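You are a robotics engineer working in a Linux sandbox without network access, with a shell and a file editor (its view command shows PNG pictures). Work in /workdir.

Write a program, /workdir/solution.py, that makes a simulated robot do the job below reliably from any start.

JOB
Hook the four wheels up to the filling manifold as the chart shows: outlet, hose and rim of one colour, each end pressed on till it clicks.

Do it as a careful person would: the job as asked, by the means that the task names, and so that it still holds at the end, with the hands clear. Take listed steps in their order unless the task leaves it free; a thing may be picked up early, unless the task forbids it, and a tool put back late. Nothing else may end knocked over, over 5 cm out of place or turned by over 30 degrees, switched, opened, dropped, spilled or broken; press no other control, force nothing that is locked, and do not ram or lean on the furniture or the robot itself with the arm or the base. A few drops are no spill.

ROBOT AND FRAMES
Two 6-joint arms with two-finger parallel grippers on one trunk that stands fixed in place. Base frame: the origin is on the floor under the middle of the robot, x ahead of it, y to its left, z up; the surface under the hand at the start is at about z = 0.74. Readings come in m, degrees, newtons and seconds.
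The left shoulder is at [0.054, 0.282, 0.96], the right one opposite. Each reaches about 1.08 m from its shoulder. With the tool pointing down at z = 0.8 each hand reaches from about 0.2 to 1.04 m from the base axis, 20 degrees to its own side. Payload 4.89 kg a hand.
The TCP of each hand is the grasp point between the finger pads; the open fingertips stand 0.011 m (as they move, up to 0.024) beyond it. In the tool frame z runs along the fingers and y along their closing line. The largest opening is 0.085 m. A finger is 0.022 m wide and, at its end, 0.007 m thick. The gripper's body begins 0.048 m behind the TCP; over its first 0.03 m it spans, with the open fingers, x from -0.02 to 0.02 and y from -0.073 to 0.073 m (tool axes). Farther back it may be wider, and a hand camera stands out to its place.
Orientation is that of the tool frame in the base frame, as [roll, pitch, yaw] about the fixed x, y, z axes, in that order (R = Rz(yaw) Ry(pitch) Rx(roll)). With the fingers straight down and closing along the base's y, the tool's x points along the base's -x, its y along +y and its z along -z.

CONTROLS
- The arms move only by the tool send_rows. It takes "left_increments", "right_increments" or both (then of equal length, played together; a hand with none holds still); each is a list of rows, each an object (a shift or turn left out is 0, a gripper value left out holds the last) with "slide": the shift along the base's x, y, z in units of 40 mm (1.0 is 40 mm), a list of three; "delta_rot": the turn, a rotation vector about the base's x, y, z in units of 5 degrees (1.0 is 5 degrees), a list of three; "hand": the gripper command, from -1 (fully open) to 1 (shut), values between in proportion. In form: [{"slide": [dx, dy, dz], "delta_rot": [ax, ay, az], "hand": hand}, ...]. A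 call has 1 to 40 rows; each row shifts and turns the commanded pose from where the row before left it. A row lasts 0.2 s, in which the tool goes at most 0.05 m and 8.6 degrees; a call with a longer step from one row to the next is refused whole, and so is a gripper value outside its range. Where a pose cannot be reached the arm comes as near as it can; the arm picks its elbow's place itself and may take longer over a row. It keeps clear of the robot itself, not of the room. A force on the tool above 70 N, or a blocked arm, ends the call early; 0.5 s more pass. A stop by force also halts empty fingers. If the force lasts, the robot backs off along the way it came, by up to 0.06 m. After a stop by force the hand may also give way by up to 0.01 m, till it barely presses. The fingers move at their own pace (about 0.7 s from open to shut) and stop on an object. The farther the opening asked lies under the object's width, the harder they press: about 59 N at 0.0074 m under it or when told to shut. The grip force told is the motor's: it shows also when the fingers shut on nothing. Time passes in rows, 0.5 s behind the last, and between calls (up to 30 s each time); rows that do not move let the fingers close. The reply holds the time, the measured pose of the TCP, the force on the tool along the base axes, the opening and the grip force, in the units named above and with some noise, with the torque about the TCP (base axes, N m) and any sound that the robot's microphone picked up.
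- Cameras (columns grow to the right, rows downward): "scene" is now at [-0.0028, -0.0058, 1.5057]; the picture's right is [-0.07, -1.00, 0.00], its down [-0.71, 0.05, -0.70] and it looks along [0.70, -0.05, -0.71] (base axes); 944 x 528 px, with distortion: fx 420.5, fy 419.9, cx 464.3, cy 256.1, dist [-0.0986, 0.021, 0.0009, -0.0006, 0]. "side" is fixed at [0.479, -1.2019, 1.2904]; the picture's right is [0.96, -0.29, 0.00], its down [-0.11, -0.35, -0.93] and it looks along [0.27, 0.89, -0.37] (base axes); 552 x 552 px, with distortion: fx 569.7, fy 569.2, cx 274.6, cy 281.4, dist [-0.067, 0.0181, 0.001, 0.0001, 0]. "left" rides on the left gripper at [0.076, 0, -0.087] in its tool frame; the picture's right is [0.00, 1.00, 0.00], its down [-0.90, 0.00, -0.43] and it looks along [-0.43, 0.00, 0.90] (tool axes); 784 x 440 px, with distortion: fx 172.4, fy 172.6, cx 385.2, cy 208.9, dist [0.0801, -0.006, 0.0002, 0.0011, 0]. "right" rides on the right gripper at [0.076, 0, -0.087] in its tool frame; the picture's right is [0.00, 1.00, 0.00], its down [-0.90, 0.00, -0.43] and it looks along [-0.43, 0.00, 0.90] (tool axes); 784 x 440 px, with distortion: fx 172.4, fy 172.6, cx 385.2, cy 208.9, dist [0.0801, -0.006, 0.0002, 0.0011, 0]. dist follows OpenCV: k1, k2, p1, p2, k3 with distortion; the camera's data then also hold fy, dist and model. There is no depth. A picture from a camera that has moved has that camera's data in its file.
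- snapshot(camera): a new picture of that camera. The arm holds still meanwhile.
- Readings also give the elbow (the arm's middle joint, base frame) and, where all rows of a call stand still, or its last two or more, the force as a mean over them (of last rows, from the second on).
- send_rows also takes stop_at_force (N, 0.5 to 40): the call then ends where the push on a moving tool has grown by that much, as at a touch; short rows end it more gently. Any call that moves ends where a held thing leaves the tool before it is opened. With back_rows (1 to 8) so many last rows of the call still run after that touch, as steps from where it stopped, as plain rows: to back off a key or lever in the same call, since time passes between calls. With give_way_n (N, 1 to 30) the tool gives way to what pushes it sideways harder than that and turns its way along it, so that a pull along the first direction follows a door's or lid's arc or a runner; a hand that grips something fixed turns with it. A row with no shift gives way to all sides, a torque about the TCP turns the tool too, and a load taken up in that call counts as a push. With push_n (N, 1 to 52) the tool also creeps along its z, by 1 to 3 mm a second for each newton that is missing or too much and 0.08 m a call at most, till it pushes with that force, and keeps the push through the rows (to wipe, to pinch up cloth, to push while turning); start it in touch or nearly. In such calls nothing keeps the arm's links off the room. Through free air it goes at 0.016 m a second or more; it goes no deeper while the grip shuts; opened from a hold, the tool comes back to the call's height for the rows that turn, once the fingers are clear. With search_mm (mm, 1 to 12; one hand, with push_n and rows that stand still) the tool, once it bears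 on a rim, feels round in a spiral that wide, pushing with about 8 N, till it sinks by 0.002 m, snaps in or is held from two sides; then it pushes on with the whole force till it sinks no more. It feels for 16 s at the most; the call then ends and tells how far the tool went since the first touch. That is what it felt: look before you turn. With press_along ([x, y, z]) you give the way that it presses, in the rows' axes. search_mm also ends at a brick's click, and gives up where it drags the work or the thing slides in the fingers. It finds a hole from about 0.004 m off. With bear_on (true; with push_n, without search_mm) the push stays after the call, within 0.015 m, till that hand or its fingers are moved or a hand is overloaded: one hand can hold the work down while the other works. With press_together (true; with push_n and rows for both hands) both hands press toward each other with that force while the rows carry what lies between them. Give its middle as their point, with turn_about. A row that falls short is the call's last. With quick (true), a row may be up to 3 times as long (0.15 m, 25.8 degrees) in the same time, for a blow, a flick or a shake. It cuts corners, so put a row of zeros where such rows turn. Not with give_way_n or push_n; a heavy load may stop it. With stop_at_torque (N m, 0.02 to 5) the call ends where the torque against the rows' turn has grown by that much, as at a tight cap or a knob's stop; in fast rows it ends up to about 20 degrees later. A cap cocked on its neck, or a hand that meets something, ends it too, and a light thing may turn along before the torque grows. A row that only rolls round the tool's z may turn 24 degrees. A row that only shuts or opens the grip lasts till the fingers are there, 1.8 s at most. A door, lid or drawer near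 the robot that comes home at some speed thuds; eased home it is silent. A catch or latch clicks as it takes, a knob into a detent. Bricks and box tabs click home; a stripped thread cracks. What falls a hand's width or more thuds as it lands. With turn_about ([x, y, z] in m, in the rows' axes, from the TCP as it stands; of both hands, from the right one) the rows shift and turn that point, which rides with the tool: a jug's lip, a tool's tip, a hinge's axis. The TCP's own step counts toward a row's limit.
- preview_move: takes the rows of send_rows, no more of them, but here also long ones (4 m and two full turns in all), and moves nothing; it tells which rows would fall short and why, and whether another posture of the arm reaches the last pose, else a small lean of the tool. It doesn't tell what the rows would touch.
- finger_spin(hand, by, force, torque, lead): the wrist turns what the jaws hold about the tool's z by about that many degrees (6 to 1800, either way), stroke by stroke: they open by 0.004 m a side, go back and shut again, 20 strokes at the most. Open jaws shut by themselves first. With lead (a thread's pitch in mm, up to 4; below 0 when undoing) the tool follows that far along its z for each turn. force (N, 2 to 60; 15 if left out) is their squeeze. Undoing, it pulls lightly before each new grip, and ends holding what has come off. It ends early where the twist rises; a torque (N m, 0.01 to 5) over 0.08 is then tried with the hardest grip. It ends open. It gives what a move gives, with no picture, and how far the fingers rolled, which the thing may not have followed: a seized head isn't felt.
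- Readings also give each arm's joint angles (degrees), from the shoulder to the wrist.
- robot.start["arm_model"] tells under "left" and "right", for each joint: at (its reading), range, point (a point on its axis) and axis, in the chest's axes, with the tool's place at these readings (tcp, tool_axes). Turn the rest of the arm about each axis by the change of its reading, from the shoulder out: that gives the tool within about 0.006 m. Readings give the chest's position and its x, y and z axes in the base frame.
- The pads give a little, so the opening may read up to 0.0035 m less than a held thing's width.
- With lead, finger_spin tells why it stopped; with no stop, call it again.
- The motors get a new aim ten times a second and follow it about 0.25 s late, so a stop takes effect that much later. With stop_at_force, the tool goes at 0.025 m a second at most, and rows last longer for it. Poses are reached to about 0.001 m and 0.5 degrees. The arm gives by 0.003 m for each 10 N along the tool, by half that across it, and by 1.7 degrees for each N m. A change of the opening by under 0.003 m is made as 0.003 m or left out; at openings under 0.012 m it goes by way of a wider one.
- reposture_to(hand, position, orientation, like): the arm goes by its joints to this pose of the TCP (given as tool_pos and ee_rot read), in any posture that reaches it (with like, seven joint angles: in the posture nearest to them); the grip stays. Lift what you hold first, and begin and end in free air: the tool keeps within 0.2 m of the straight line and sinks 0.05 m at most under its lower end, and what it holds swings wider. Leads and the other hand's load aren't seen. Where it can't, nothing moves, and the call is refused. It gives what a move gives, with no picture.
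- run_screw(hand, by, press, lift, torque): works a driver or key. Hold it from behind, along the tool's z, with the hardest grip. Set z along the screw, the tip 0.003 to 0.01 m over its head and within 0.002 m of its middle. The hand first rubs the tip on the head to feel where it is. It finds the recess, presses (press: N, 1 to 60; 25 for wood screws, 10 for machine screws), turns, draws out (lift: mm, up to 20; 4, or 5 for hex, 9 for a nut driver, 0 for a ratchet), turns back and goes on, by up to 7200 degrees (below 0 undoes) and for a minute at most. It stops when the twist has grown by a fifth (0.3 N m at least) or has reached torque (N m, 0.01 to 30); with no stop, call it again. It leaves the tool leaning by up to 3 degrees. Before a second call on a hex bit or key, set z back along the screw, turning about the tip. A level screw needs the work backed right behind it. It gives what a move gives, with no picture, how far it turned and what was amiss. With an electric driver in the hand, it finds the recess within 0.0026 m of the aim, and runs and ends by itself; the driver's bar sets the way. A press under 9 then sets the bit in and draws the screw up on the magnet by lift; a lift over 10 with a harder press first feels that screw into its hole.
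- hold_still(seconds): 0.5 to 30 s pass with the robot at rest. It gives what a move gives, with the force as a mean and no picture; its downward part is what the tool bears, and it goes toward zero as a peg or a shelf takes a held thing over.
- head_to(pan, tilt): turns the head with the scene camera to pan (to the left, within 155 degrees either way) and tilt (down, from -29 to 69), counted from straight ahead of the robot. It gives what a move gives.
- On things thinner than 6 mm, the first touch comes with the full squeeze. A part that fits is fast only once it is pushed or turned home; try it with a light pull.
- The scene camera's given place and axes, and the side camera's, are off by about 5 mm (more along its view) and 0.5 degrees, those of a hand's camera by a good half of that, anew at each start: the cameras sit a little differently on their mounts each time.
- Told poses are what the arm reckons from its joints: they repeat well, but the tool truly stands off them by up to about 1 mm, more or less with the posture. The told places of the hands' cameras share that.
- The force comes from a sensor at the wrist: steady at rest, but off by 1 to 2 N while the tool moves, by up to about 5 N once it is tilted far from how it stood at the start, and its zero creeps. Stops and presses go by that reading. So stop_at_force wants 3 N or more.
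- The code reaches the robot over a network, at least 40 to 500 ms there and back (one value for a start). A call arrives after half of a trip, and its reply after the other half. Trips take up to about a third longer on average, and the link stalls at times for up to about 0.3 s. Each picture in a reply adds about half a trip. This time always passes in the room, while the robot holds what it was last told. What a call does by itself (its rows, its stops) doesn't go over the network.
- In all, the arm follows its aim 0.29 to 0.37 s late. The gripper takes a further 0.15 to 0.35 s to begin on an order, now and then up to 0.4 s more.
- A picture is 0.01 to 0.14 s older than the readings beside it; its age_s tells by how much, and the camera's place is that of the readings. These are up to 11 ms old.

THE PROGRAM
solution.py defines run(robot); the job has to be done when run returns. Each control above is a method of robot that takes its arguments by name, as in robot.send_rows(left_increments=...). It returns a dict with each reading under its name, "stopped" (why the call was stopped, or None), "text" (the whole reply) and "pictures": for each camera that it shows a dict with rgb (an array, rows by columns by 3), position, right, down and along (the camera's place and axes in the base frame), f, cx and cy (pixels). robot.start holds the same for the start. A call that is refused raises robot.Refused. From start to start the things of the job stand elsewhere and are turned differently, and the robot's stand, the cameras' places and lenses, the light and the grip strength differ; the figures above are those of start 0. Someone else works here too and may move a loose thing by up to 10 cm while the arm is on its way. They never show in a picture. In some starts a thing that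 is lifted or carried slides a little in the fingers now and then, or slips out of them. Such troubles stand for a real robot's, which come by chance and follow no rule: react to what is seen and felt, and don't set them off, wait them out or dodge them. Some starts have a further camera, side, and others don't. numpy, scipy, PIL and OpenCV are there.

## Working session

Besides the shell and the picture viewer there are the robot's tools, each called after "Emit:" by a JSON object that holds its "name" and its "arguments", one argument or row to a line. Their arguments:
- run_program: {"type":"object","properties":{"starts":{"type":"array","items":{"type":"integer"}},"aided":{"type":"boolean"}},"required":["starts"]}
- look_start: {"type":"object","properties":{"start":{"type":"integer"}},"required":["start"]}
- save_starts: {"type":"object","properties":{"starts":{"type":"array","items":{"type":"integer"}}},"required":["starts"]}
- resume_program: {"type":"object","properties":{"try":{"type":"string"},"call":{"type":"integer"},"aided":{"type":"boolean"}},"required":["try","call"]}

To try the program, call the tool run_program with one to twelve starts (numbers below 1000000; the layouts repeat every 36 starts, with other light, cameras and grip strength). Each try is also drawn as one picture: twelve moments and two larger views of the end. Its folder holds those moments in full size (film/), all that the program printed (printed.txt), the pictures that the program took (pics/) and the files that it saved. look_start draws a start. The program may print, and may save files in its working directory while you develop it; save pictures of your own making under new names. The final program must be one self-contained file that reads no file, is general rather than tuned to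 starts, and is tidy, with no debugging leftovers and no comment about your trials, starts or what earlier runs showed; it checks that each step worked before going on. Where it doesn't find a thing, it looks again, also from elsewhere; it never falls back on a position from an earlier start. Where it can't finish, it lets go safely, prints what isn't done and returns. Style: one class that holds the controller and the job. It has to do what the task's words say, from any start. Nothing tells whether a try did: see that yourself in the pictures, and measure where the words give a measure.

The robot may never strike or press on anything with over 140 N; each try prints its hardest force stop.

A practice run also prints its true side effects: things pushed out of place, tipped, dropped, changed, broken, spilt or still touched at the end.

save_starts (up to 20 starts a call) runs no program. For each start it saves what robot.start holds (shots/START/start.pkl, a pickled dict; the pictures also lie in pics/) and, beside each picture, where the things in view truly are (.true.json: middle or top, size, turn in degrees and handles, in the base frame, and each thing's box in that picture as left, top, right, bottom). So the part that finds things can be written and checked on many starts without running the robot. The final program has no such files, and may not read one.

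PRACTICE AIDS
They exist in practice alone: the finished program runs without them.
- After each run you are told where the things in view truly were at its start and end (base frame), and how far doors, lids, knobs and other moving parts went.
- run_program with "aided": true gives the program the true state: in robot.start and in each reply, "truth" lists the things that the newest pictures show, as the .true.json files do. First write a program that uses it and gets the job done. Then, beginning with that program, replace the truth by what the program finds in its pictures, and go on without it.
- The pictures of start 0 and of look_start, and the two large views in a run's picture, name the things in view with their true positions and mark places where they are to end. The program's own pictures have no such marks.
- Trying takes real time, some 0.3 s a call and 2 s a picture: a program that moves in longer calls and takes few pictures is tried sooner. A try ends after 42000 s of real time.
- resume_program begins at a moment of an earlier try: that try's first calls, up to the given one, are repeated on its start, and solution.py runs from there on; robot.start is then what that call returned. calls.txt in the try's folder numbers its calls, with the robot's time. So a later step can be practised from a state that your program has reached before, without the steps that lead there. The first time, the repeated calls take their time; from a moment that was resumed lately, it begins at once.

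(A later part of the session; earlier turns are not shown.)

View /workdir/tmp/o.png

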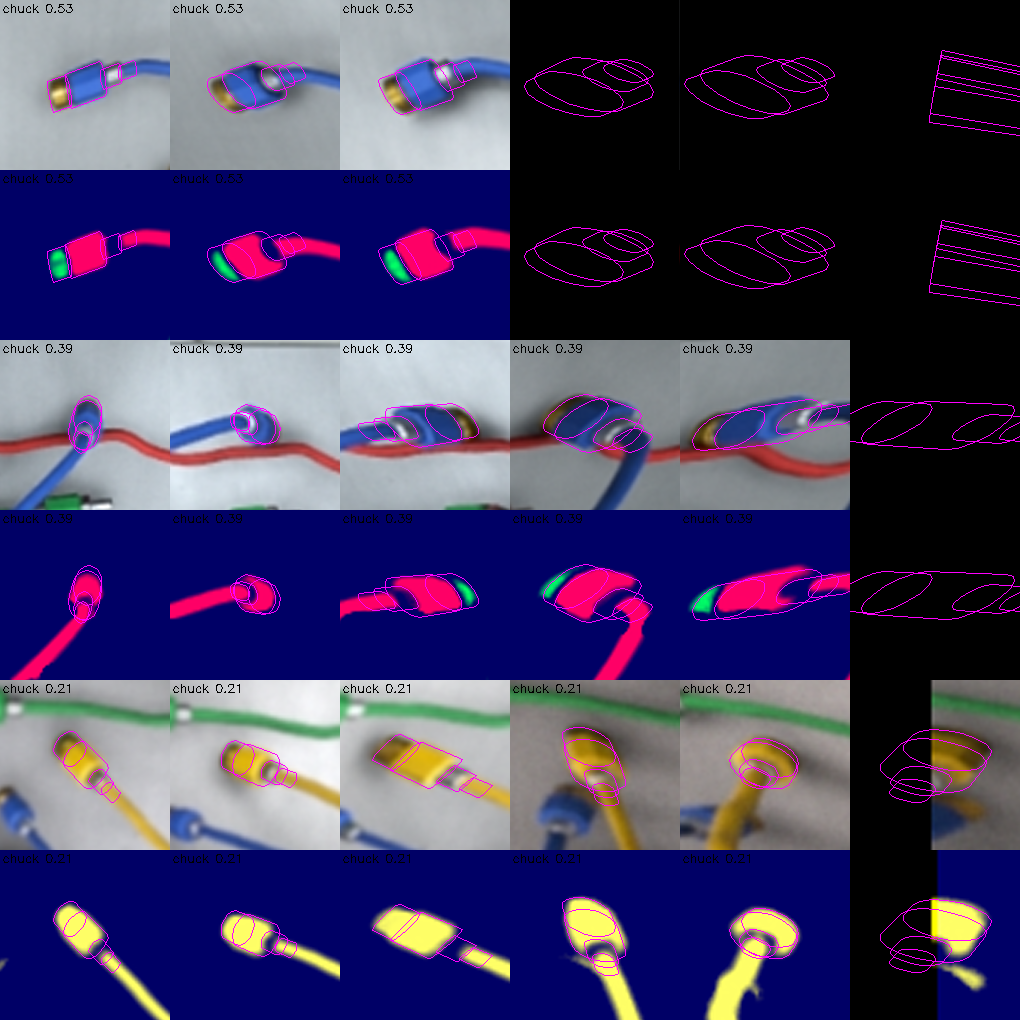

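```bash
cd /workdir && wc -l src/* && cat build.sh && cat src/a_head.py src/b_vision.py
```

```text
  154 src/a_head.py
  178 src/b_vision.py
  110 src/c_find.py
  230 src/c_find2.py
   64 src/d_arm.py
  415 src/e_plan.py
  428 src/f_job.py
 1579 total
#!/bin/sh
cd /workdir
if [ "$1" = final ]; then cat src/*.py > solution.py; else cat src/*.py tmp/dev_tail.py tmp/dev_job.py > solution.py; [ -n "$1" ] && echo "$1" >> solution.py; fi
python -c "exec(open('solution.py').read())"
"""Hooks four wheels up to a filling manifold: outlet, hose and rim of one colour.

The hand cameras find the outlets, the valves and the hose ends by fitting their known shapes to
pictures from several places. Each end is taken with the tool leaning against its axis, stood
upright over its socket and pressed on until it is heard to snap.
"""
from collections import Counter
from functools import lru_cache
from itertools import permutations, product
from types import SimpleNamespace as Record

import cv2
import numpy as np
from scipy.ndimage import gaussian_filter1d, map_coordinates
from scipy.optimize import least_squares
from scipy.sparse.csgraph import connected_components, dijkstra, minimum_spanning_tree
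from scipy.spatial import cKDTree
from scipy.spatial.transform import Rotation

UP = np.array([0.0, 0.0, 1.0])
DOWN = -UP
SIDE = {"left": 1, "right": -1}

# Paint: hue in degrees, hue tolerance as a slope, chroma of the pure paint.
PAINT = {"red": (1, 0.25, 0.60), "yellow": (47, 0.22, 0.62), "green": (138, 0.25, 0.50), "blue": (222, 0.11, 0.54)}

# Sizes of the work, in metres.
TABLE = 0.74
TYRE_RADIUS, TYRE_TOP = 0.081, TABLE + 0.046
RIM_RADIUS, RIM_TOP = 0.060, TABLE + 0.042
VALVE_OFFSET, VALVE_TOP = 0.034, TABLE + 0.078
STEM_LENGTH = 0.056
OUTLET_PITCH, OUTLET_TOP = 0.05, TABLE + 0.068
GRIP_WIDTH, FERRULE_WIDTH, HOSE_WIDTH = 0.018, 0.0104, 0.007

# Hose ends, along their axis from the middle of the coloured grip: parts as (from, to, radius,
# material), the tip, the shoulder between grip and ferrule, and the grip's height once it is seated.
FITTING = {
    "plug": Record(tip=0.0355, shoulder=-0.0125, seated=OUTLET_TOP + 0.0205, parts=[
        (-0.032, -0.023, 0.0038, "paint"), (-0.023, -0.0125, 0.0052, "steel"), (-0.0125, 0.0125, 0.0092, "paint"),
        (0.0125, 0.0205, 0.0083, "steel"), (0.0205, 0.0355, 0.0036, "steel")]),
    "chuck": Record(tip=0.0225, shoulder=-0.0105, seated=VALVE_TOP + 0.013, parts=[
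        (-0.03, -0.021, 0.0038, "paint"), (-0.021, -0.0105, 0.0052, "steel"), (-0.0105, 0.0105, 0.0092, "paint"),
        (0.0105, 0.022, 0.0085, "brass")]),
}
ENDS = list(product(PAINT, FITTING))
INNER_HOSE, OUTER_HOSE = 0.30, 0.44

CARRY = TABLE + 0.165
GOOD_FIT = 0.45
APPROACH = 0.055
OPEN, LET_GO = 0.085, 0.032
ROW_SHIFT, ROW_TURN = 0.035, 8.0

# The hand camera as built, in the tool frame: its place and its right, down and along axes.
CAMERA_PLACE = np.array([0.0757, 0.0, -0.0862])
CAMERA_AXES = np.array([[0, 1, 0], [-0.9027, 0, -0.4303], [-0.4303, 0, 0.9027]])

# Straight edges of the open gripper's outline on its +y side, in the tool frame.
GRIPPER_EDGES = np.array([
    [[0.00778, 0.04354, 0.01196], [0.0081, 0.04946, 0.01183]],
    [[-0.00638, 0.04298, 0.01178], [0.00586, 0.04308, 0.01202]],
    [[-0.01325, 0.04381, -0.0227], [-0.01355, 0.04411, 0.00785]],
    [[0.0181, 0.02117, -0.05858], [0.01787, 0.03015, -0.0481]],
    [[0.00801, 0.00914, -0.04697], [0.00794, 0.01521, -0.04693]],
    [[0.00486, 0.00182, -0.04693], [0.00758, 0.00732, -0.04695]],
    [[0.00838, 0.05089, 0.01009], [0.00842, 0.0509, 0.00493]],
])


# ---------------------------------------------------------------- geometry

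def unit(v):
    v = np.asarray(v, float)
    return v / max(np.linalg.norm(v), 1e-12)


def level(azimuth):
    """The horizontal unit vector at an azimuth in degrees."""
    return np.array([np.cos(np.radians(azimuth)), np.sin(np.radians(azimuth)), 0.0])


def azimuth_of(v):
    return np.degrees(np.arctan2(v[1], v[0]))


def wrap(angle):
    return (angle + 180) % 360 - 180


def turn(axis, degrees):
    return Rotation.from_rotvec(unit(axis) * np.radians(degrees)).as_matrix()


def frame(z, toward_x):
    """The rotation with this z axis whose x axis lies as near as it can to toward_x."""
    z = unit(z)
    x = unit(toward_x - z * (z @ toward_x))
    return np.column_stack([x, np.cross(z, x), z])


def across(axis):
    """Two unit vectors square to the axis; the first is the one that points most upward."""
    return frame(axis, UP if abs(axis[2]) < 0.999 else level(0)).T[:2]


def at_height(point, z):
    return np.array([point[0], point[1], z])


CIRCLE = np.column_stack([np.cos(np.arange(16) * np.pi / 8), np.sin(np.arange(16) * np.pi / 8)])


def cone(origin, axis, start, end, radius, end_radius=None):
    """Points on both end circles of a round part."""
    ring = 1.013 * CIRCLE @ across(axis)
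    return np.vstack([origin + axis * start + ring * radius, origin + axis * end + ring * (end_radius or radius)])


def finger_reach(opening):
    """How far the fingertips stand beyond the TCP."""
    return 0.024 - 0.013 * (max(opening - 0.01, 0) / 0.075) ** 2


def gripper_blocks(opening):
    """The gripper as blocks in the tool frame, each (z, x from, x to, y from, y to) at both its ends."""
    w, tip = opening / 2, finger_reach(opening)
    knee = -0.068 - 0.6 * (0.024 - tip)
    finger = [
        [(tip, -0.011, 0.011, w, w + 0.007), (tip - 0.0375, -0.011, 0.011, w, w + 0.007)],
        [(tip - 0.007, -0.009, 0.009, w + 0.005, w + 0.012), (tip - 0.042, -0.011, 0.011, w + 0.005, w + 0.015)],
        [(tip - 0.041, -0.014, 0.014, w, w + 0.032), (knee, -0.014, 0.014, 0.03, 0.069 + 0.05 * w)],
        [(tip - 0.043, -0.0195, 0.0195, w, w + 0.014), (-0.062, -0.0195, 0.0195, 0.007, 0.03)],
        [(knee, -0.014, 0.014, 0.03, 0.069), (-0.095, -0.014, 0.014, 0.03, 0.045 + 0.5 * w)],
    ]
    mirrored = [[(z, x0, x1, -y1, -y0) for z, x0, x1, y0, y1 in block] for block in finger]
    return finger + mirrored + [
        [(-0.048, -0.014, 0.014, -0.022, 0.022), (-0.092, -0.022, 0.022, -0.04, 0.04)],
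        [(-0.092, -0.036, 0.036, -0.036, 0.036), (-0.16, -0.036, 0.036, -0.036, 0.036)],
        [(-0.08, -0.061, -0.035, -0.019, 0.019), (-0.126, -0.061, -0.035, -0.019, 0.019)],
        [(-0.08, 0.068, 0.092, -0.021, 0.021), (-0.12, 0.04, 0.102, -0.021, 0.021)],
    ]


def block_points(block, spacing):
    """A grid of points through a block."""
    ends = np.array(block)
    counts = [int(size / spacing) + 2 for size in
              (np.ptp(ends[:, 0]), np.max(ends[:, 2] - ends[:, 1]), np.max(ends[:, 4] - ends[:, 3]))]
    s, u, v = (g.ravel() for g in np.meshgrid(*(np.linspace(0, 1, n) for n in counts)))
    z, x0, x1, y0, y1 = (ends[0] + s[:, None] * (ends[1] - ends[0])).T
    return np.column_stack([x0 + u * (x1 - x0), y0 + v * (y1 - y0), z])


# ---------------------------------------------------------------- pictures

def lens_of(picture):
    return Record(f=picture["f"], fy=picture.get("fy", picture["f"]), cx=picture["cx"], cy=picture["cy"],
                  dist=np.array(picture.get("dist", np.zeros(5)), float))


def pixels_of(lens, local):
    """Pixels of points given in a camera's own axes; points outside its field land far off."""
    depth = np.maximum(local[..., 2], 1e-4)
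    x, y = local[..., 0] / depth, local[..., 1] / depth
    r2 = x * x + y * y
    k1, k2, p1, p2, k3 = lens.dist
    gain = 1 + r2 * (k1 + r2 * (k2 + r2 * k3))
    uv = np.stack([lens.f * (x * gain + 2 * p1 * x * y + p2 * (r2 + 2 * x * x)) + lens.cx,
                   lens.fy * (y * gain + p1 * (r2 + 2 * y * y) + 2 * p2 * x * y) + lens.cy], -1)
    wide = r2 > 8
    uv[wide] = np.stack([x[wide], y[wide]], -1) / np.sqrt(r2[wide])[:, None] * 700 + (lens.cx, lens.cy)
    return uv


def project(view, points):
    return pixels_of(view.lens, (np.atleast_2d(points) - view.place) @ view.axes.T)


def rays_of(view, uv):
    lens = view.lens
    matrix = np.array([[lens.f, 0, lens.cx], [0, lens.fy, lens.cy], [0, 0, 1]])
    flat = cv2.undistortPointsIter(np.asarray(uv, float).reshape(-1, 1, 2), matrix, lens.dist, None, None,
                                   (3, 30, 1e-8)).reshape(-1, 2)
    return np.column_stack([flat, np.ones(len(flat))]) @ view.axes


def sample(image, uv):
    """The image between its pixels; zero outside."""
    flat = uv.reshape(-1, 2)
    return map_coordinates(image, [flat[:, 1], flat[:, 0]], order=1).reshape(uv.shape[:-1])


def outline_mask(shape, outlines, grow=0):
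    """The pixels inside the convex hulls of some sets of image points."""
    mask = np.zeros(shape, np.uint8)
    for uv in outlines:
        cv2.fillConvexPoly(mask, cv2.convexHull(np.round(uv * 8).astype(np.int32)), 1, shift=3)
    return cv2.dilate(mask, np.ones((2 * grow + 1, 2 * grow + 1), np.uint8)).astype(bool)


def paint_maps(rgb):
    """How much of each paint every pixel shows, and its brightness, after balancing the grey."""
    rgb = rgb.astype(np.float32)
    some = rgb[::4, ::4].reshape(-1, 3)
    grey = some[(some.max(1) < 245) & (some.min(1) > 60) & (np.ptp(some, axis=1) < 0.25 * some.max(1))]
    if len(grey) > 100:
        rgb /= np.median(grey / grey.mean(1, keepdims=True), 0)
    red, green, blue = np.moveaxis(rgb, 2, 0)
    value = rgb.max(2)
    u, v = (red - (green + blue) / 2) / (value + 15), 0.866 * (green - blue) / (value + 15)
    maps = {}
    for colour, (hue, slope, chroma) in PAINT.items():
        pure = np.array(cv2.cvtColor(np.float32([[[hue, 1, 1]]]), cv2.COLOR_HSV2RGB)[0, 0], float)
        cos, sin = unit([pure[0] - (pure[1] + pure[2]) / 2, 0.866 * (pure[1] - pure[2])])
        along, off = u * cos + v * sin, v * cos - u * sin
        share = np.clip((along - 0.07) / (0.88 * chroma - 0.07), 0, 1) * np.clip((value - 20) / 45, 0, 1)
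        maps[colour] = (share * np.exp(-(off / (0.025 + slope * np.abs(along))) ** 4)).astype(np.float32)
    return maps, value / 255


def camera_mount(pictures):
    """Where a hand camera truly sits (place and axes in the tool frame), from the open gripper's outline."""
    lens = lens_of(pictures[0])
    along = np.linspace(0, 1, 7)[None, :, None]
    half = GRIPPER_EDGES[:, None, 0] * (1 - along) + GRIPPER_EDGES[:, None, 1] * along
    edges = np.concatenate([half, half[:, ::-1] * (1, -1, 1)])

    def mount(x):
        return Record(place=CAMERA_PLACE + x[3:6], axes=Rotation.from_rotvec(x[:3]).as_matrix() @ CAMERA_AXES, lens=lens)

    x = np.zeros(7)
    run = np.gradient(project(mount(x), edges), axis=1)
    normal = np.stack([run[..., 1], -run[..., 0]], -1) / np.linalg.norm(run, axis=-1, keepdims=True)
    greys = [picture["rgb"].max(2) / 255.0 for picture in pictures]
    for reach in (13, 5, 3):
        steps = np.arange(-reach, reach + 0.1, 0.25)
        start = project(mount(x), edges)
        lines = start[..., None, :] + steps[:, None] * normal[..., None, :]
        rise = np.array([gaussian_filter1d(sample(grey, lines), 3, order=1, mode="nearest") for grey in greys])
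        weight = np.clip(rise.max(-1) / 0.025 - 0.3, 0, 1)
        peak = np.clip(rise - 0.6 * rise.max(-1, keepdims=True), 0, None) + 1e-12
        peak *= np.abs(steps - steps[rise.argmax(-1)][..., None]) < 2
        found = peak @ steps / peak.sum(-1)

        def misfit(x):
            """The last parameter is how far blur moves all edges outward."""
            off = ((project(mount(x), edges) - start) * normal).sum(-1) + x[6] - found
            return np.r_[(weight * off).ravel() / np.sqrt(len(greys)), x[:3] / 0.001, x[3:6] / 0.01, x[6]]

        x = least_squares(misfit, x, loss="soft_l1", f_scale=reach / 8, x_scale=[0.003] * 6 + [1]).x
    return mount(x)


def tool_rotation(picture):
    return np.array([picture["right"], picture["down"], picture["along"]], float).T @ CAMERA_AXES


def make_view(picture, mount, told_place, opening):
    """A hand camera's picture with its true pose, its paint maps and what the gripper leaves open."""
    rotation = tool_rotation(picture)
    position = picture["position"] - rotation @ told_place
    view = Record(lens=mount.lens, place=position + rotation @ mount.place, axes=mount.axes @ rotation.T,
                  tool=(position, rotation))
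    view.paint, view.value = paint_maps(picture["rgb"])
    blocks = [project(mount, block_points(block, 0.02)) for block in gripper_blocks(opening)[:-2]]
    view.open = (~outline_mask(view.value.shape, blocks, 1)).astype(np.float32)
    view.open[:2] = view.open[-2:] = view.open[:, :2] = view.open[:, -2:] = 0
    return view


def patch_around(view, points, images, weight):
    """The pixels around some points of a view: where they are, what the images show there, their weights."""
    uv = project(view, points)
    size = np.ptp(uv, axis=0).max()
    if size > 400:
        return None
    inside = outline_mask(weight.shape, [uv], int(3 + 0.08 * size)) & (weight > 0)
    stride = 1 + int(np.sqrt(inside.sum() / 2500))
    rows, columns = np.nonzero(inside[::stride, ::stride])
    rows, columns = rows * stride, columns * stride
    if len(rows) < 40:
        return None
    shown = np.column_stack([image[rows, columns] for image in images])
    return Record(view=view, uv=np.column_stack([columns, rows]).astype(np.float32), weight=weight[rows, columns],
                  shown=shown, ground=np.zeros_like(shown), blur=1.6 + 0.7 * stride)


def paint_over(patch, solids):
    """What a patch would show of convex solids, each (points, values), the farthest drawn first."""
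    drawn = patch.ground
    for points, values in sorted(solids, key=lambda solid: -np.linalg.norm(solid[0].mean(0) - patch.view.place)):
        hull = cv2.convexHull(project(patch.view, points).astype(np.float32))[:, 0].astype(float)
        run = np.roll(hull, -1, 0) - hull
        normal = np.column_stack([run[:, 1], -run[:, 0]]) / (np.linalg.norm(run, axis=1)[:, None] + 1e-9)
        outside = (normal @ patch.uv.T - (normal * hull).sum(1)[:, None]).max(0)
        cover = np.clip(0.5 - outside / patch.blur, 0, 1)[:, None]
        drawn = drawn + cover * (np.asarray(values) - drawn)
    return drawn


def misfit_of(solids, patches):
    """The share, 0 to 1, of what is drawn or shown in which solids and patches differ."""
    wrong = total = 0
    for patch in patches:
        drawn = paint_over(patch, solids)
        wrong += (np.clip(np.abs(drawn - patch.shown) - 0.2, 0, 0.6) / 0.6).max(1) @ patch.weight / len(patch.uv)
        total += (np.maximum(drawn, patch.shown) - patch.ground).max(1) @ patch.weight / len(patch.uv)
    return wrong / max(total, 1e-6)


def fit_solids(solids_at, patches, spread, rounds=12):
    """Fits solids to patches. Gives the parameters (zero at first, likely within spread) and the misfit."""
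    spread = np.asarray(spread, float)

    def residuals(x):
        solids = solids_at(x)
        parts = [((paint_over(patch, solids) - patch.shown) * patch.weight[:, None]).ravel() for patch in patches]
        return np.concatenate(parts + [0.5 * x / spread])

    x, steps = np.zeros(len(spread)), np.where(spread < 0.01, 0.0002, 0.01)
    for _ in range(rounds):
        now = residuals(x)
        slopes = np.column_stack([residuals(x + step) - now for step in np.diag(steps)])
        trust = 1 / np.sqrt(1 + (now / 0.4) ** 2)
        trust[-len(x):] = 1
        move = np.linalg.solve(slopes.T @ (slopes * trust[:, None]), -slopes.T @ (now * trust))
        x = x + steps * move / max(1, np.abs(move).max() / 15)
        if np.abs(move).max() < 0.3:
            break
    return x, misfit_of(solids_at(x), patches)
```

```bash
cd /workdir && cat src/c_find.py
```

```text
# ---------------------------------------------------------------- finding the work

def seen_at(views, images, points):
    """The mean of one image for each view at some points, over the views that show them."""
    total, count = 0, 0.2
    for view, image in zip(views, images):
        uv = project(view, points)
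        weight = sample(view.open, uv)
        total, count = total + weight * sample(image, uv), count + weight
    return total / count


def table_grid(z, step):
    return np.stack(np.meshgrid(np.arange(0.45, 1.25, step), np.arange(-0.8, 0.8, step), [z], indexing="ij"), -1)[:, :, 0]


def ring_mean(image, step, inner, outer):
    span = np.arange(-int(outer / step), int(outer / step) + 1) * step
    distance = np.hypot(*np.meshgrid(span, span))
    ring = ((distance >= inner) & (distance <= outer)).astype(float)
    return cv2.filter2D(image, -1, ring / ring.sum())


def darkness(view, colour):
    return np.clip((0.42 - view.value) / 0.2, 0, 1) * (1 - view.paint[colour])


def find_wheel(views, colour):
    """The middle of the rim of this colour: a painted disc inside a dark tyre."""
    step = 0.003
    grid = table_grid(RIM_TOP, step)
    paint = seen_at(views, [view.paint[colour] for view in views], grid)
    dark = seen_at(views, [darkness(view, colour) for view in views], grid)
    score = ring_mean(paint, step, 0.04, RIM_RADIUS) * ring_mean(dark, step, RIM_RADIUS + 0.001, 0.075)
    if score.max() < 0.2:
        return None
    best = grid[np.unravel_index(score.argmax(), score.shape)]
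    weight = np.clip(score - 0.9 * score.max(), 0, None) * (np.linalg.norm(grid - best, axis=-1) < 0.02)
    return np.tensordot(weight, grid, 2) / weight.sum()


def rim_mask(view, wheel, radius, grow=0):
    return outline_mask(view.value.shape, [project(view, cone(wheel, UP, 0, 0, radius))], grow)


def find_valve(views, colour, wheel):
    """The top of a wheel's valve, from its black stem against the rim."""
    dark = [darkness(view, colour) for view in views]
    inside = [view.open * rim_mask(view, wheel, RIM_RADIUS - 0.004) for view in views]
    places = np.array([wheel + radius * level(angle) for angle in range(0, 360, 3)
                       for radius in VALVE_OFFSET + np.array([-0.003, 0, 0.003])])
    stems = places[:, None] + np.linspace(-0.015, 0.022, 8)[:, None] * UP
    score = seen_at(views, [image * mask for image, mask in zip(dark, inside)], stems).mean(1)
    start = at_height(places[score.argmax()], VALVE_TOP)

    def solids(x):
        top = start + (x[0], x[1], 0)
        return [(cone(top, DOWN, 0.011, STEM_LENGTH, 0.005, 0.0062), [1])]

    patches = [patch_around(view, solids((0, 0))[0][0], [image], mask) for view, image, mask in zip(views, dark, inside)]
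    patches = [patch for patch in patches if patch]
    if len(patches) < 2:
        return None
    x, misfit = fit_solids(solids, patches, [0.004, 0.004])
    return start + (x[0], x[1], 0) if misfit < 0.8 else None


def outlet_solids(top):
    """An outlet's brass mouth and nut and its painted sleeve, with their values as (paint, brass)."""
    return [(cone(top, DOWN, 0, 0.002, 0.0085), (0, 1)), (cone(top, DOWN, 0.002, 0.016, 0.012), (1, 0)),
            (cone(top, DOWN, 0.016, 0.028, 0.0095), (0, 1))]


def find_manifold(views, wheels):
    """The middle and the direction of the row of outlets, and the top of the outlet of each colour."""
    step = 0.003
    grid = table_grid(OUTLET_TOP - 0.008, step)
    maps = []
    for colour in PAINT:
        paint = seen_at(views, [view.paint[colour] for view in views], grid)
        paint[np.linalg.norm(grid - wheels[colour], axis=-1) < TYRE_RADIUS] = 0
        maps.append(ring_mean(paint, step, 0.008, 0.013) - ring_mean(paint, step, 0.02, 0.028))
    slots = (np.arange(4) - 1.5) * OUTLET_PITCH
    best = Record(score=0.8)
    for yaw in range(0, 180, 2):
        moved = [[np.roll(image, -np.round(slot * level(yaw)[:2] / step).astype(int), (0, 1)) for image in maps]
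                 for slot in slots]
        cell = np.unravel_index(np.sum([np.max(slot, 0) for slot in moved], 0).argmax(), maps[0].shape)
        for order in permutations(range(4)):
            score = sum(moved[slot][colour][cell] for colour, slot in enumerate(order))
            if score > best.score:
                best = Record(score=score, middle=at_height(grid[cell], OUTLET_TOP), yaw=yaw, slots=slots[list(order)])
    if best.score <= 0.8:
        return None

    def tops(x):
        return best.middle + (x[0], x[1], 0) + best.slots[:, None] * level(best.yaw + np.degrees(x[2]))

    def solids(x):
        channel = dict(zip(PAINT, np.eye(4)))
        return [(points, paint * channel[colour] + brass * channel["yellow"])
                for colour, top in zip(PAINT, tops(x)) for points, (paint, brass) in outlet_solids(top)]

    patches = [patch_around(view, np.vstack([points for points, _ in outlet_solids(top)]), view.paint.values(), view.open)
               for view in views for top in tops(np.zeros(3))]
    x, _ = fit_solids(solids, [patch for patch in patches if patch], [0.004, 0.004, 0.06])
    along = level(best.yaw + np.degrees(x[2]))
    return Record(middle=tops(x).mean(0), along=along, front=np.cross(UP, along), outlets=dict(zip(PAINT, tops(x))))
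```

```bash
cd /workdir && cat src/c_find2.py
```

```text
def clearance(scene, points):
    """How far points lie outside the wheels, the valves, the manifold and the hose ends that are on."""
    def outside(sideways, top):
        above = points[..., 2] - top
        return np.hypot(np.maximum(sideways, 0), np.maximum(above, 0)) + np.minimum(np.maximum(sideways, above), 0)

    def post(place, radius, top):
        return outside(np.hypot(points[..., 0] - place[0], points[..., 1] - place[1]) - radius, top)

    manifold = scene.manifold
    along = np.abs((points - manifold.middle) @ manifold.along)
    before = (points - manifold.middle) @ manifold.front
    gaps = [outside(np.maximum(along - 0.102, np.abs(before) - 0.018), TABLE + 0.04),
            outside(np.maximum(along - 0.117, np.abs(before) - 0.026), TABLE + 0.007),
            outside(np.maximum(along - 0.008, np.abs(before + 0.033) - 0.033), TABLE + 0.032)]
    for colour in PAINT:
        gaps += [post(scene.wheels[colour], TYRE_RADIUS, TYRE_TOP), post(scene.sockets[colour, "chuck"], 0.0065, VALVE_TOP),
                 post(scene.sockets[colour, "plug"], 0.012, OUTLET_TOP)]
    for colour, kind in scene.on:
        gaps.append(post(scene.sockets[colour, kind], 0.0105, FITTING[kind].seated + 0.035))
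    return np.min(gaps, 0)


def other_end(kind):
    return "chuck" if kind == "plug" else "plug"


def seated_middle(scene, colour, kind):
    return at_height(scene.sockets[colour, kind], FITTING[kind].seated)


def hose_pixels(view, scene, colour):
    """Where a view can show a hose of this colour: not where fixed things have the same colour."""
    fixed = [cone(scene.wheels[colour], UP, 0, 0, RIM_RADIUS + 0.003)]
    fixed += [cone(top, DOWN, 0, 0.03, 0.013) for (paint, kind), top in scene.sockets.items()
              if kind == "plug" and colour in (paint, "yellow")]
    if colour == "yellow":
        fixed.append(cone(at_height(scene.manifold.middle, TABLE + 0.022), scene.manifold.front, -0.016, -0.036, 0.011))
    return view.open * ~outline_mask(view.value.shape, [project(view, points) for points in fixed], 1)


def trace_hose(views, scene, colour):
    """Points where the views agree on this colour, and how thick the painted thing is at each."""
    masks = [hose_pixels(view, scene, colour) for view in views]
    paints = [view.paint[colour] * mask for view, mask in zip(views, masks)]
    radii = [cv2.distanceTransform((paint > 0.5).astype(np.uint8), cv2.DIST_L2, 5) for paint in paints]
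    near = [cv2.GaussianBlur(paint, (0, 0), 1.0) for paint in paints]
    heights = TABLE + np.arange(0.004, 0.27, 0.002)
    points, thickness = [np.zeros((0, 3))], [np.zeros(0)]
    for view, radius in zip(views, radii):
        ridge = (radius > 0) & (radius >= cv2.dilate(radius, np.ones((3, 3), np.uint8)) - 0.5)
        rows, columns = np.nonzero(ridge)
        _, some = np.unique(rows // 3 * 1000 + columns // 3, return_index=True)
        if not len(some):
            continue
        rays = rays_of(view, np.column_stack([columns[some], rows[some]]))
        rays = rays[rays[:, 2] < -0.35 * np.linalg.norm(rays, axis=1)]
        line = view.place + rays[:, None] * ((heights - view.place[2]) / rays[:, 2:])[..., None]
        shown = seen = width = 0
        for other, mask, paint, size in zip(views, masks, near, radii):
            uv = project(other, line)
            depth = (line - other.place) @ other.axes[2]
            stretch = 1 + other.lens.dist[0] * np.minimum(((line - other.place) ** 2).sum(-1) / depth ** 2 - 1, 4)
            hit = np.minimum(sample(paint, uv) / 0.8, 1)
            shown, seen = shown + hit, seen + sample(mask, uv)
            width = width + hit * (sample(size, uv) - 0.5) * depth / other.lens.f / stretch
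        width = width / (shown + 1e-6)
        score = shown / (seen + 1) - 0.3 * (heights - TABLE) + 10 * np.minimum(width, 0.008)
        score[:, :4] += 0.08
        offset = line - scene.manifold.middle
        score[(np.abs(offset @ scene.manifold.front + 0.04) > 0.35) | (np.abs(offset @ scene.manifold.along) > 0.65)] = 0
        score[clearance(scene, line) < -0.025] = 0
        best = np.arange(len(line)), score.argmax(1)
        sure = (score[best] > 0.6) & (shown[best] > 1.7)
        points.append(line[best][sure])
        thickness.append(2 * width[best][sure])
    points, thickness = np.vstack(points), np.concatenate(thickness)
    dense = cKDTree(points).query_ball_point(points, 0.008, return_length=True) >= 4
    seats = [top for socket, top in scene.sockets.items() if socket in scene.on and socket[0] == colour]
    borne = np.any([points[:, 2] < TABLE + 0.13] + [np.linalg.norm(points - top, axis=1) < 0.26 for top in seats], 0)
    return points[dense & borne], thickness[dense & borne]


def thinned(points):
    """One point for each small cell, without those that stand alone or in small specks."""
    if not len(points):
        return points
    points = points[np.unique(np.round(points / 0.005), axis=0, return_index=True)[1]]
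    _, groups = connected_components(np.linalg.norm(points[:, None] - points, axis=-1) < 0.015, directed=False)
    return points[np.bincount(groups)[groups] >= 6]


def fitting_solids(colour, kind, middle, axis):
    """A hose end's parts, with their values as (its paint, brass)."""
    yellow = int(colour == "yellow")
    values = {"paint": (1, yellow), "brass": (0.85 * yellow, 0.85), "steel": (0, 0)}
    return [(cone(middle, axis, start, end, radius), values[material]) for start, end, radius, material in FITTING[kind].parts]


def fitting_patches(views, scene, colour, middle, axis):
    """The pixels around a hose end in each view, without those in which other things hide it."""
    patches = []
    for view in views:
        patch = patch_around(view, cone(middle, axis, -0.026, 0.028, 0.013), [view.paint[colour], view.paint["yellow"]],
                             hose_pixels(view, scene, colour))
        if patch:
            rays = rays_of(view, patch.uv)
            rays /= np.linalg.norm(rays, axis=1)[:, None]
            ranges = np.linalg.norm(middle - view.place) - np.arange(0.015, 0.1, 0.008)
            patch.weight = patch.weight * (clearance(scene, view.place + rays[:, None] * ranges[:, None]).min(1) > -0.001)
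            if colour != "yellow":
                patch.ground[:, 1] = patch.shown[:, 1]
            if patch.weight.mean() > 0.3:
                patches.append(patch)
    return patches


def fit_fitting(patches, colour, kind, middle, axis, spread=(0.006, 0.006, 0.006, 0.5, 0.5), toward=None):
    """The pose of a hose end near a guess.

    The spread is along it, up (or toward a given side), sideways, and for its turns up and sideways.
    """
    up, sideways = across(axis) if toward is None else frame(axis, toward).T[:2]

    def pose(x):
        return middle + x[:3] @ [axis, up, sideways], unit(axis + x[3:] @ [up, sideways])

    x, misfit = fit_solids(lambda x: fitting_solids(colour, kind, *pose(x)), patches, spread)
    return Record(colour=colour, kind=kind, middle=pose(x)[0], axis=pose(x)[1], misfit=misfit)


def rested(patches, fit):
    """A hose end that fits about as well lying flat on the table is taken to lie so; none reaches into the table."""
    if fit.middle[2] + 0.02 * abs(fit.axis[2]) < TABLE + GRIP_WIDTH / 2 + 0.007:
        flat = fit_fitting(patches, fit.colour, fit.kind, at_height(fit.middle, TABLE + GRIP_WIDTH / 2),
                           unit(fit.axis * (1, 1, 0)), (0.004, 1e-6, 0.004, 1e-5, 0.3))
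        if flat.misfit < fit.misfit + 0.03 or abs(fit.axis[2]) < 0.07:
            return flat
    lowest = min(points[:, 2].min() for points, _ in fitting_solids(fit.colour, fit.kind, fit.middle, fit.axis)[2:])
    fit.middle = fit.middle + max(TABLE - lowest, 0) * UP
    return fit


DIRECTIONS = np.array([np.sqrt(1 - z * z) * level(137.508 * i) + z * UP for i, z in enumerate(np.linspace(-1, 1, 500))])


def fitting_near(views, scene, colour, middle):
    """The hose end that fits best about a place, whichever way it points."""
    views = sorted(views, key=lambda view: np.linalg.norm(view.place - middle))
    tails = middle + DIRECTIONS[:, None] * np.array([-0.05, -0.04, -0.033, -0.028, -0.008, 0.008, 0.03])[:, None]
    paint = seen_at(views, [view.paint[colour] * hose_pixels(view, scene, colour) for view in views], tails)
    score = paint @ [0.4, 0.6, 0.8, 0.6, 0.5, 0.5, -0.5]
    score[middle[2] - 0.02 * np.abs(DIRECTIONS[:, 2]) < TABLE + 0.001] -= 1
    axes = []
    while len(axes) < 8:
        axes.append(DIRECTIONS[score.argmax()])
        score[DIRECTIONS @ axes[-1] > 0.9] = -9
    patches = fitting_patches(views, scene, colour, middle, axes[0])[:4]
    if len(patches) < 2:
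        return None
    axis = min(axes, key=lambda axis: min(misfit_of(fitting_solids(colour, kind, middle, axis), patches) for kind in FITTING))
    patches = fitting_patches(views, scene, colour, middle, axis)[:4]
    if len(patches) < 2:
        return None
    fit = min((fit_fitting(patches, colour, kind, middle, axis) for kind in FITTING), key=lambda fit: fit.misfit)
    return rested(patches, fit) if fit.misfit < GOOD_FIT else None


def find_fittings(views, scene, colour, points, thickness):
    """The loose ends of a hose, by kind, from the thick places among its points."""
    thick = (thickness > 0.011) & (thickness < 0.026) & (clearance(scene, points) > -0.02)
    for socket, top in scene.sockets.items():
        thick &= np.linalg.norm(points - top - 0.015 * UP * (socket in scene.on), axis=1) > 0.02
    if colour == "yellow":
        for (paint, _), fit in scene.ends.items():
            thick &= (np.linalg.norm(points - fit.middle - 0.017 * fit.axis, axis=1) > 0.012) | (paint == colour)
    points, weights = points[thick], (thickness[thick] - 0.01) ** 2
    found = {}
    for _ in range(6):
        if len(points) < 2:
            break
        near = np.linalg.norm(points[:, None] - points, axis=-1) < 0.012
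        group = near[(near @ weights).argmax()]
        middle = np.average(points[group], 0, weights[group])
        rest = np.linalg.norm(points - middle, axis=1) > 0.024
        points, weights = points[rest], weights[rest]
        fit = fitting_near(views, scene, colour, middle)
        if fit and fit.misfit < found.get(fit.kind, Record(misfit=1)).misfit:
            found[fit.kind] = fit
    return found


def refit(views, scene, fit):
    """A hose end fitted anew in close views, of which a single one leaves its depth and slope; None if it is gone."""
    alone = len(views) == 1
    spread = (0.003, 0.0001, 0.003, 0.003, 0.1) if alone else (0.004, 0.004, 0.004, 0.3, 0.3)
    toward = views[0].place - fit.middle if alone and abs(fit.axis[2]) > 0.4 else None
    for _ in range(2):
        patches = fitting_patches(views, scene, fit.colour, fit.middle, fit.axis)
        if len(patches) < len(views):
            return None
        fit = fit_fitting(patches, fit.colour, fit.kind, fit.middle, fit.axis, spread, toward)
    fit = fit if alone else rested(patches, fit)
    other = fitting_solids(fit.colour, other_end(fit.kind), fit.middle, fit.axis)
    return fit if fit.misfit < min(GOOD_FIT, misfit_of(other, patches) + 0.03) else None


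def held_pose(view, fit, held):
    """Where a hose end has slid to between the fingers, in the tool frame; None if it does not show there."""
    position, rotation = view.tool

    def solids(slide):
        middle = position + rotation @ (held.middle + slide * held.axis)
        return fitting_solids(fit.colour, fit.kind, middle, rotation @ held.axis)

    in_shade = [np.minimum(2.5 * view.paint[colour], 1) for colour in (fit.colour, "yellow")]
    patch = patch_around(view, np.vstack([points for slide in (-0.008, 0.008) for points, _ in solids(slide)]),
                         in_shade, view.open)
    if fit.colour != "yellow":
        patch.ground[:, 1] = patch.shown[:, 1]
    rough = min(np.linspace(-0.012, 0.012, 13), key=lambda slide: misfit_of(solids(slide), [patch]))
    x, misfit = fit_solids(lambda x: solids(rough + x[0]), [patch], [0.003])
    return Record(middle=held.middle + (rough + x[0]) * held.axis, axis=held.axis) if misfit < 0.72 else None


def standing(scene, colour, kind):
    """Whether the traced hose rises from right over its socket, as it does from an end that is on."""
    over = seated_middle(scene, colour, kind) + 0.055 * UP
    return (np.linalg.norm(scene.hoses[colour] - over, axis=1) < 0.03).sum() >= 3
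```

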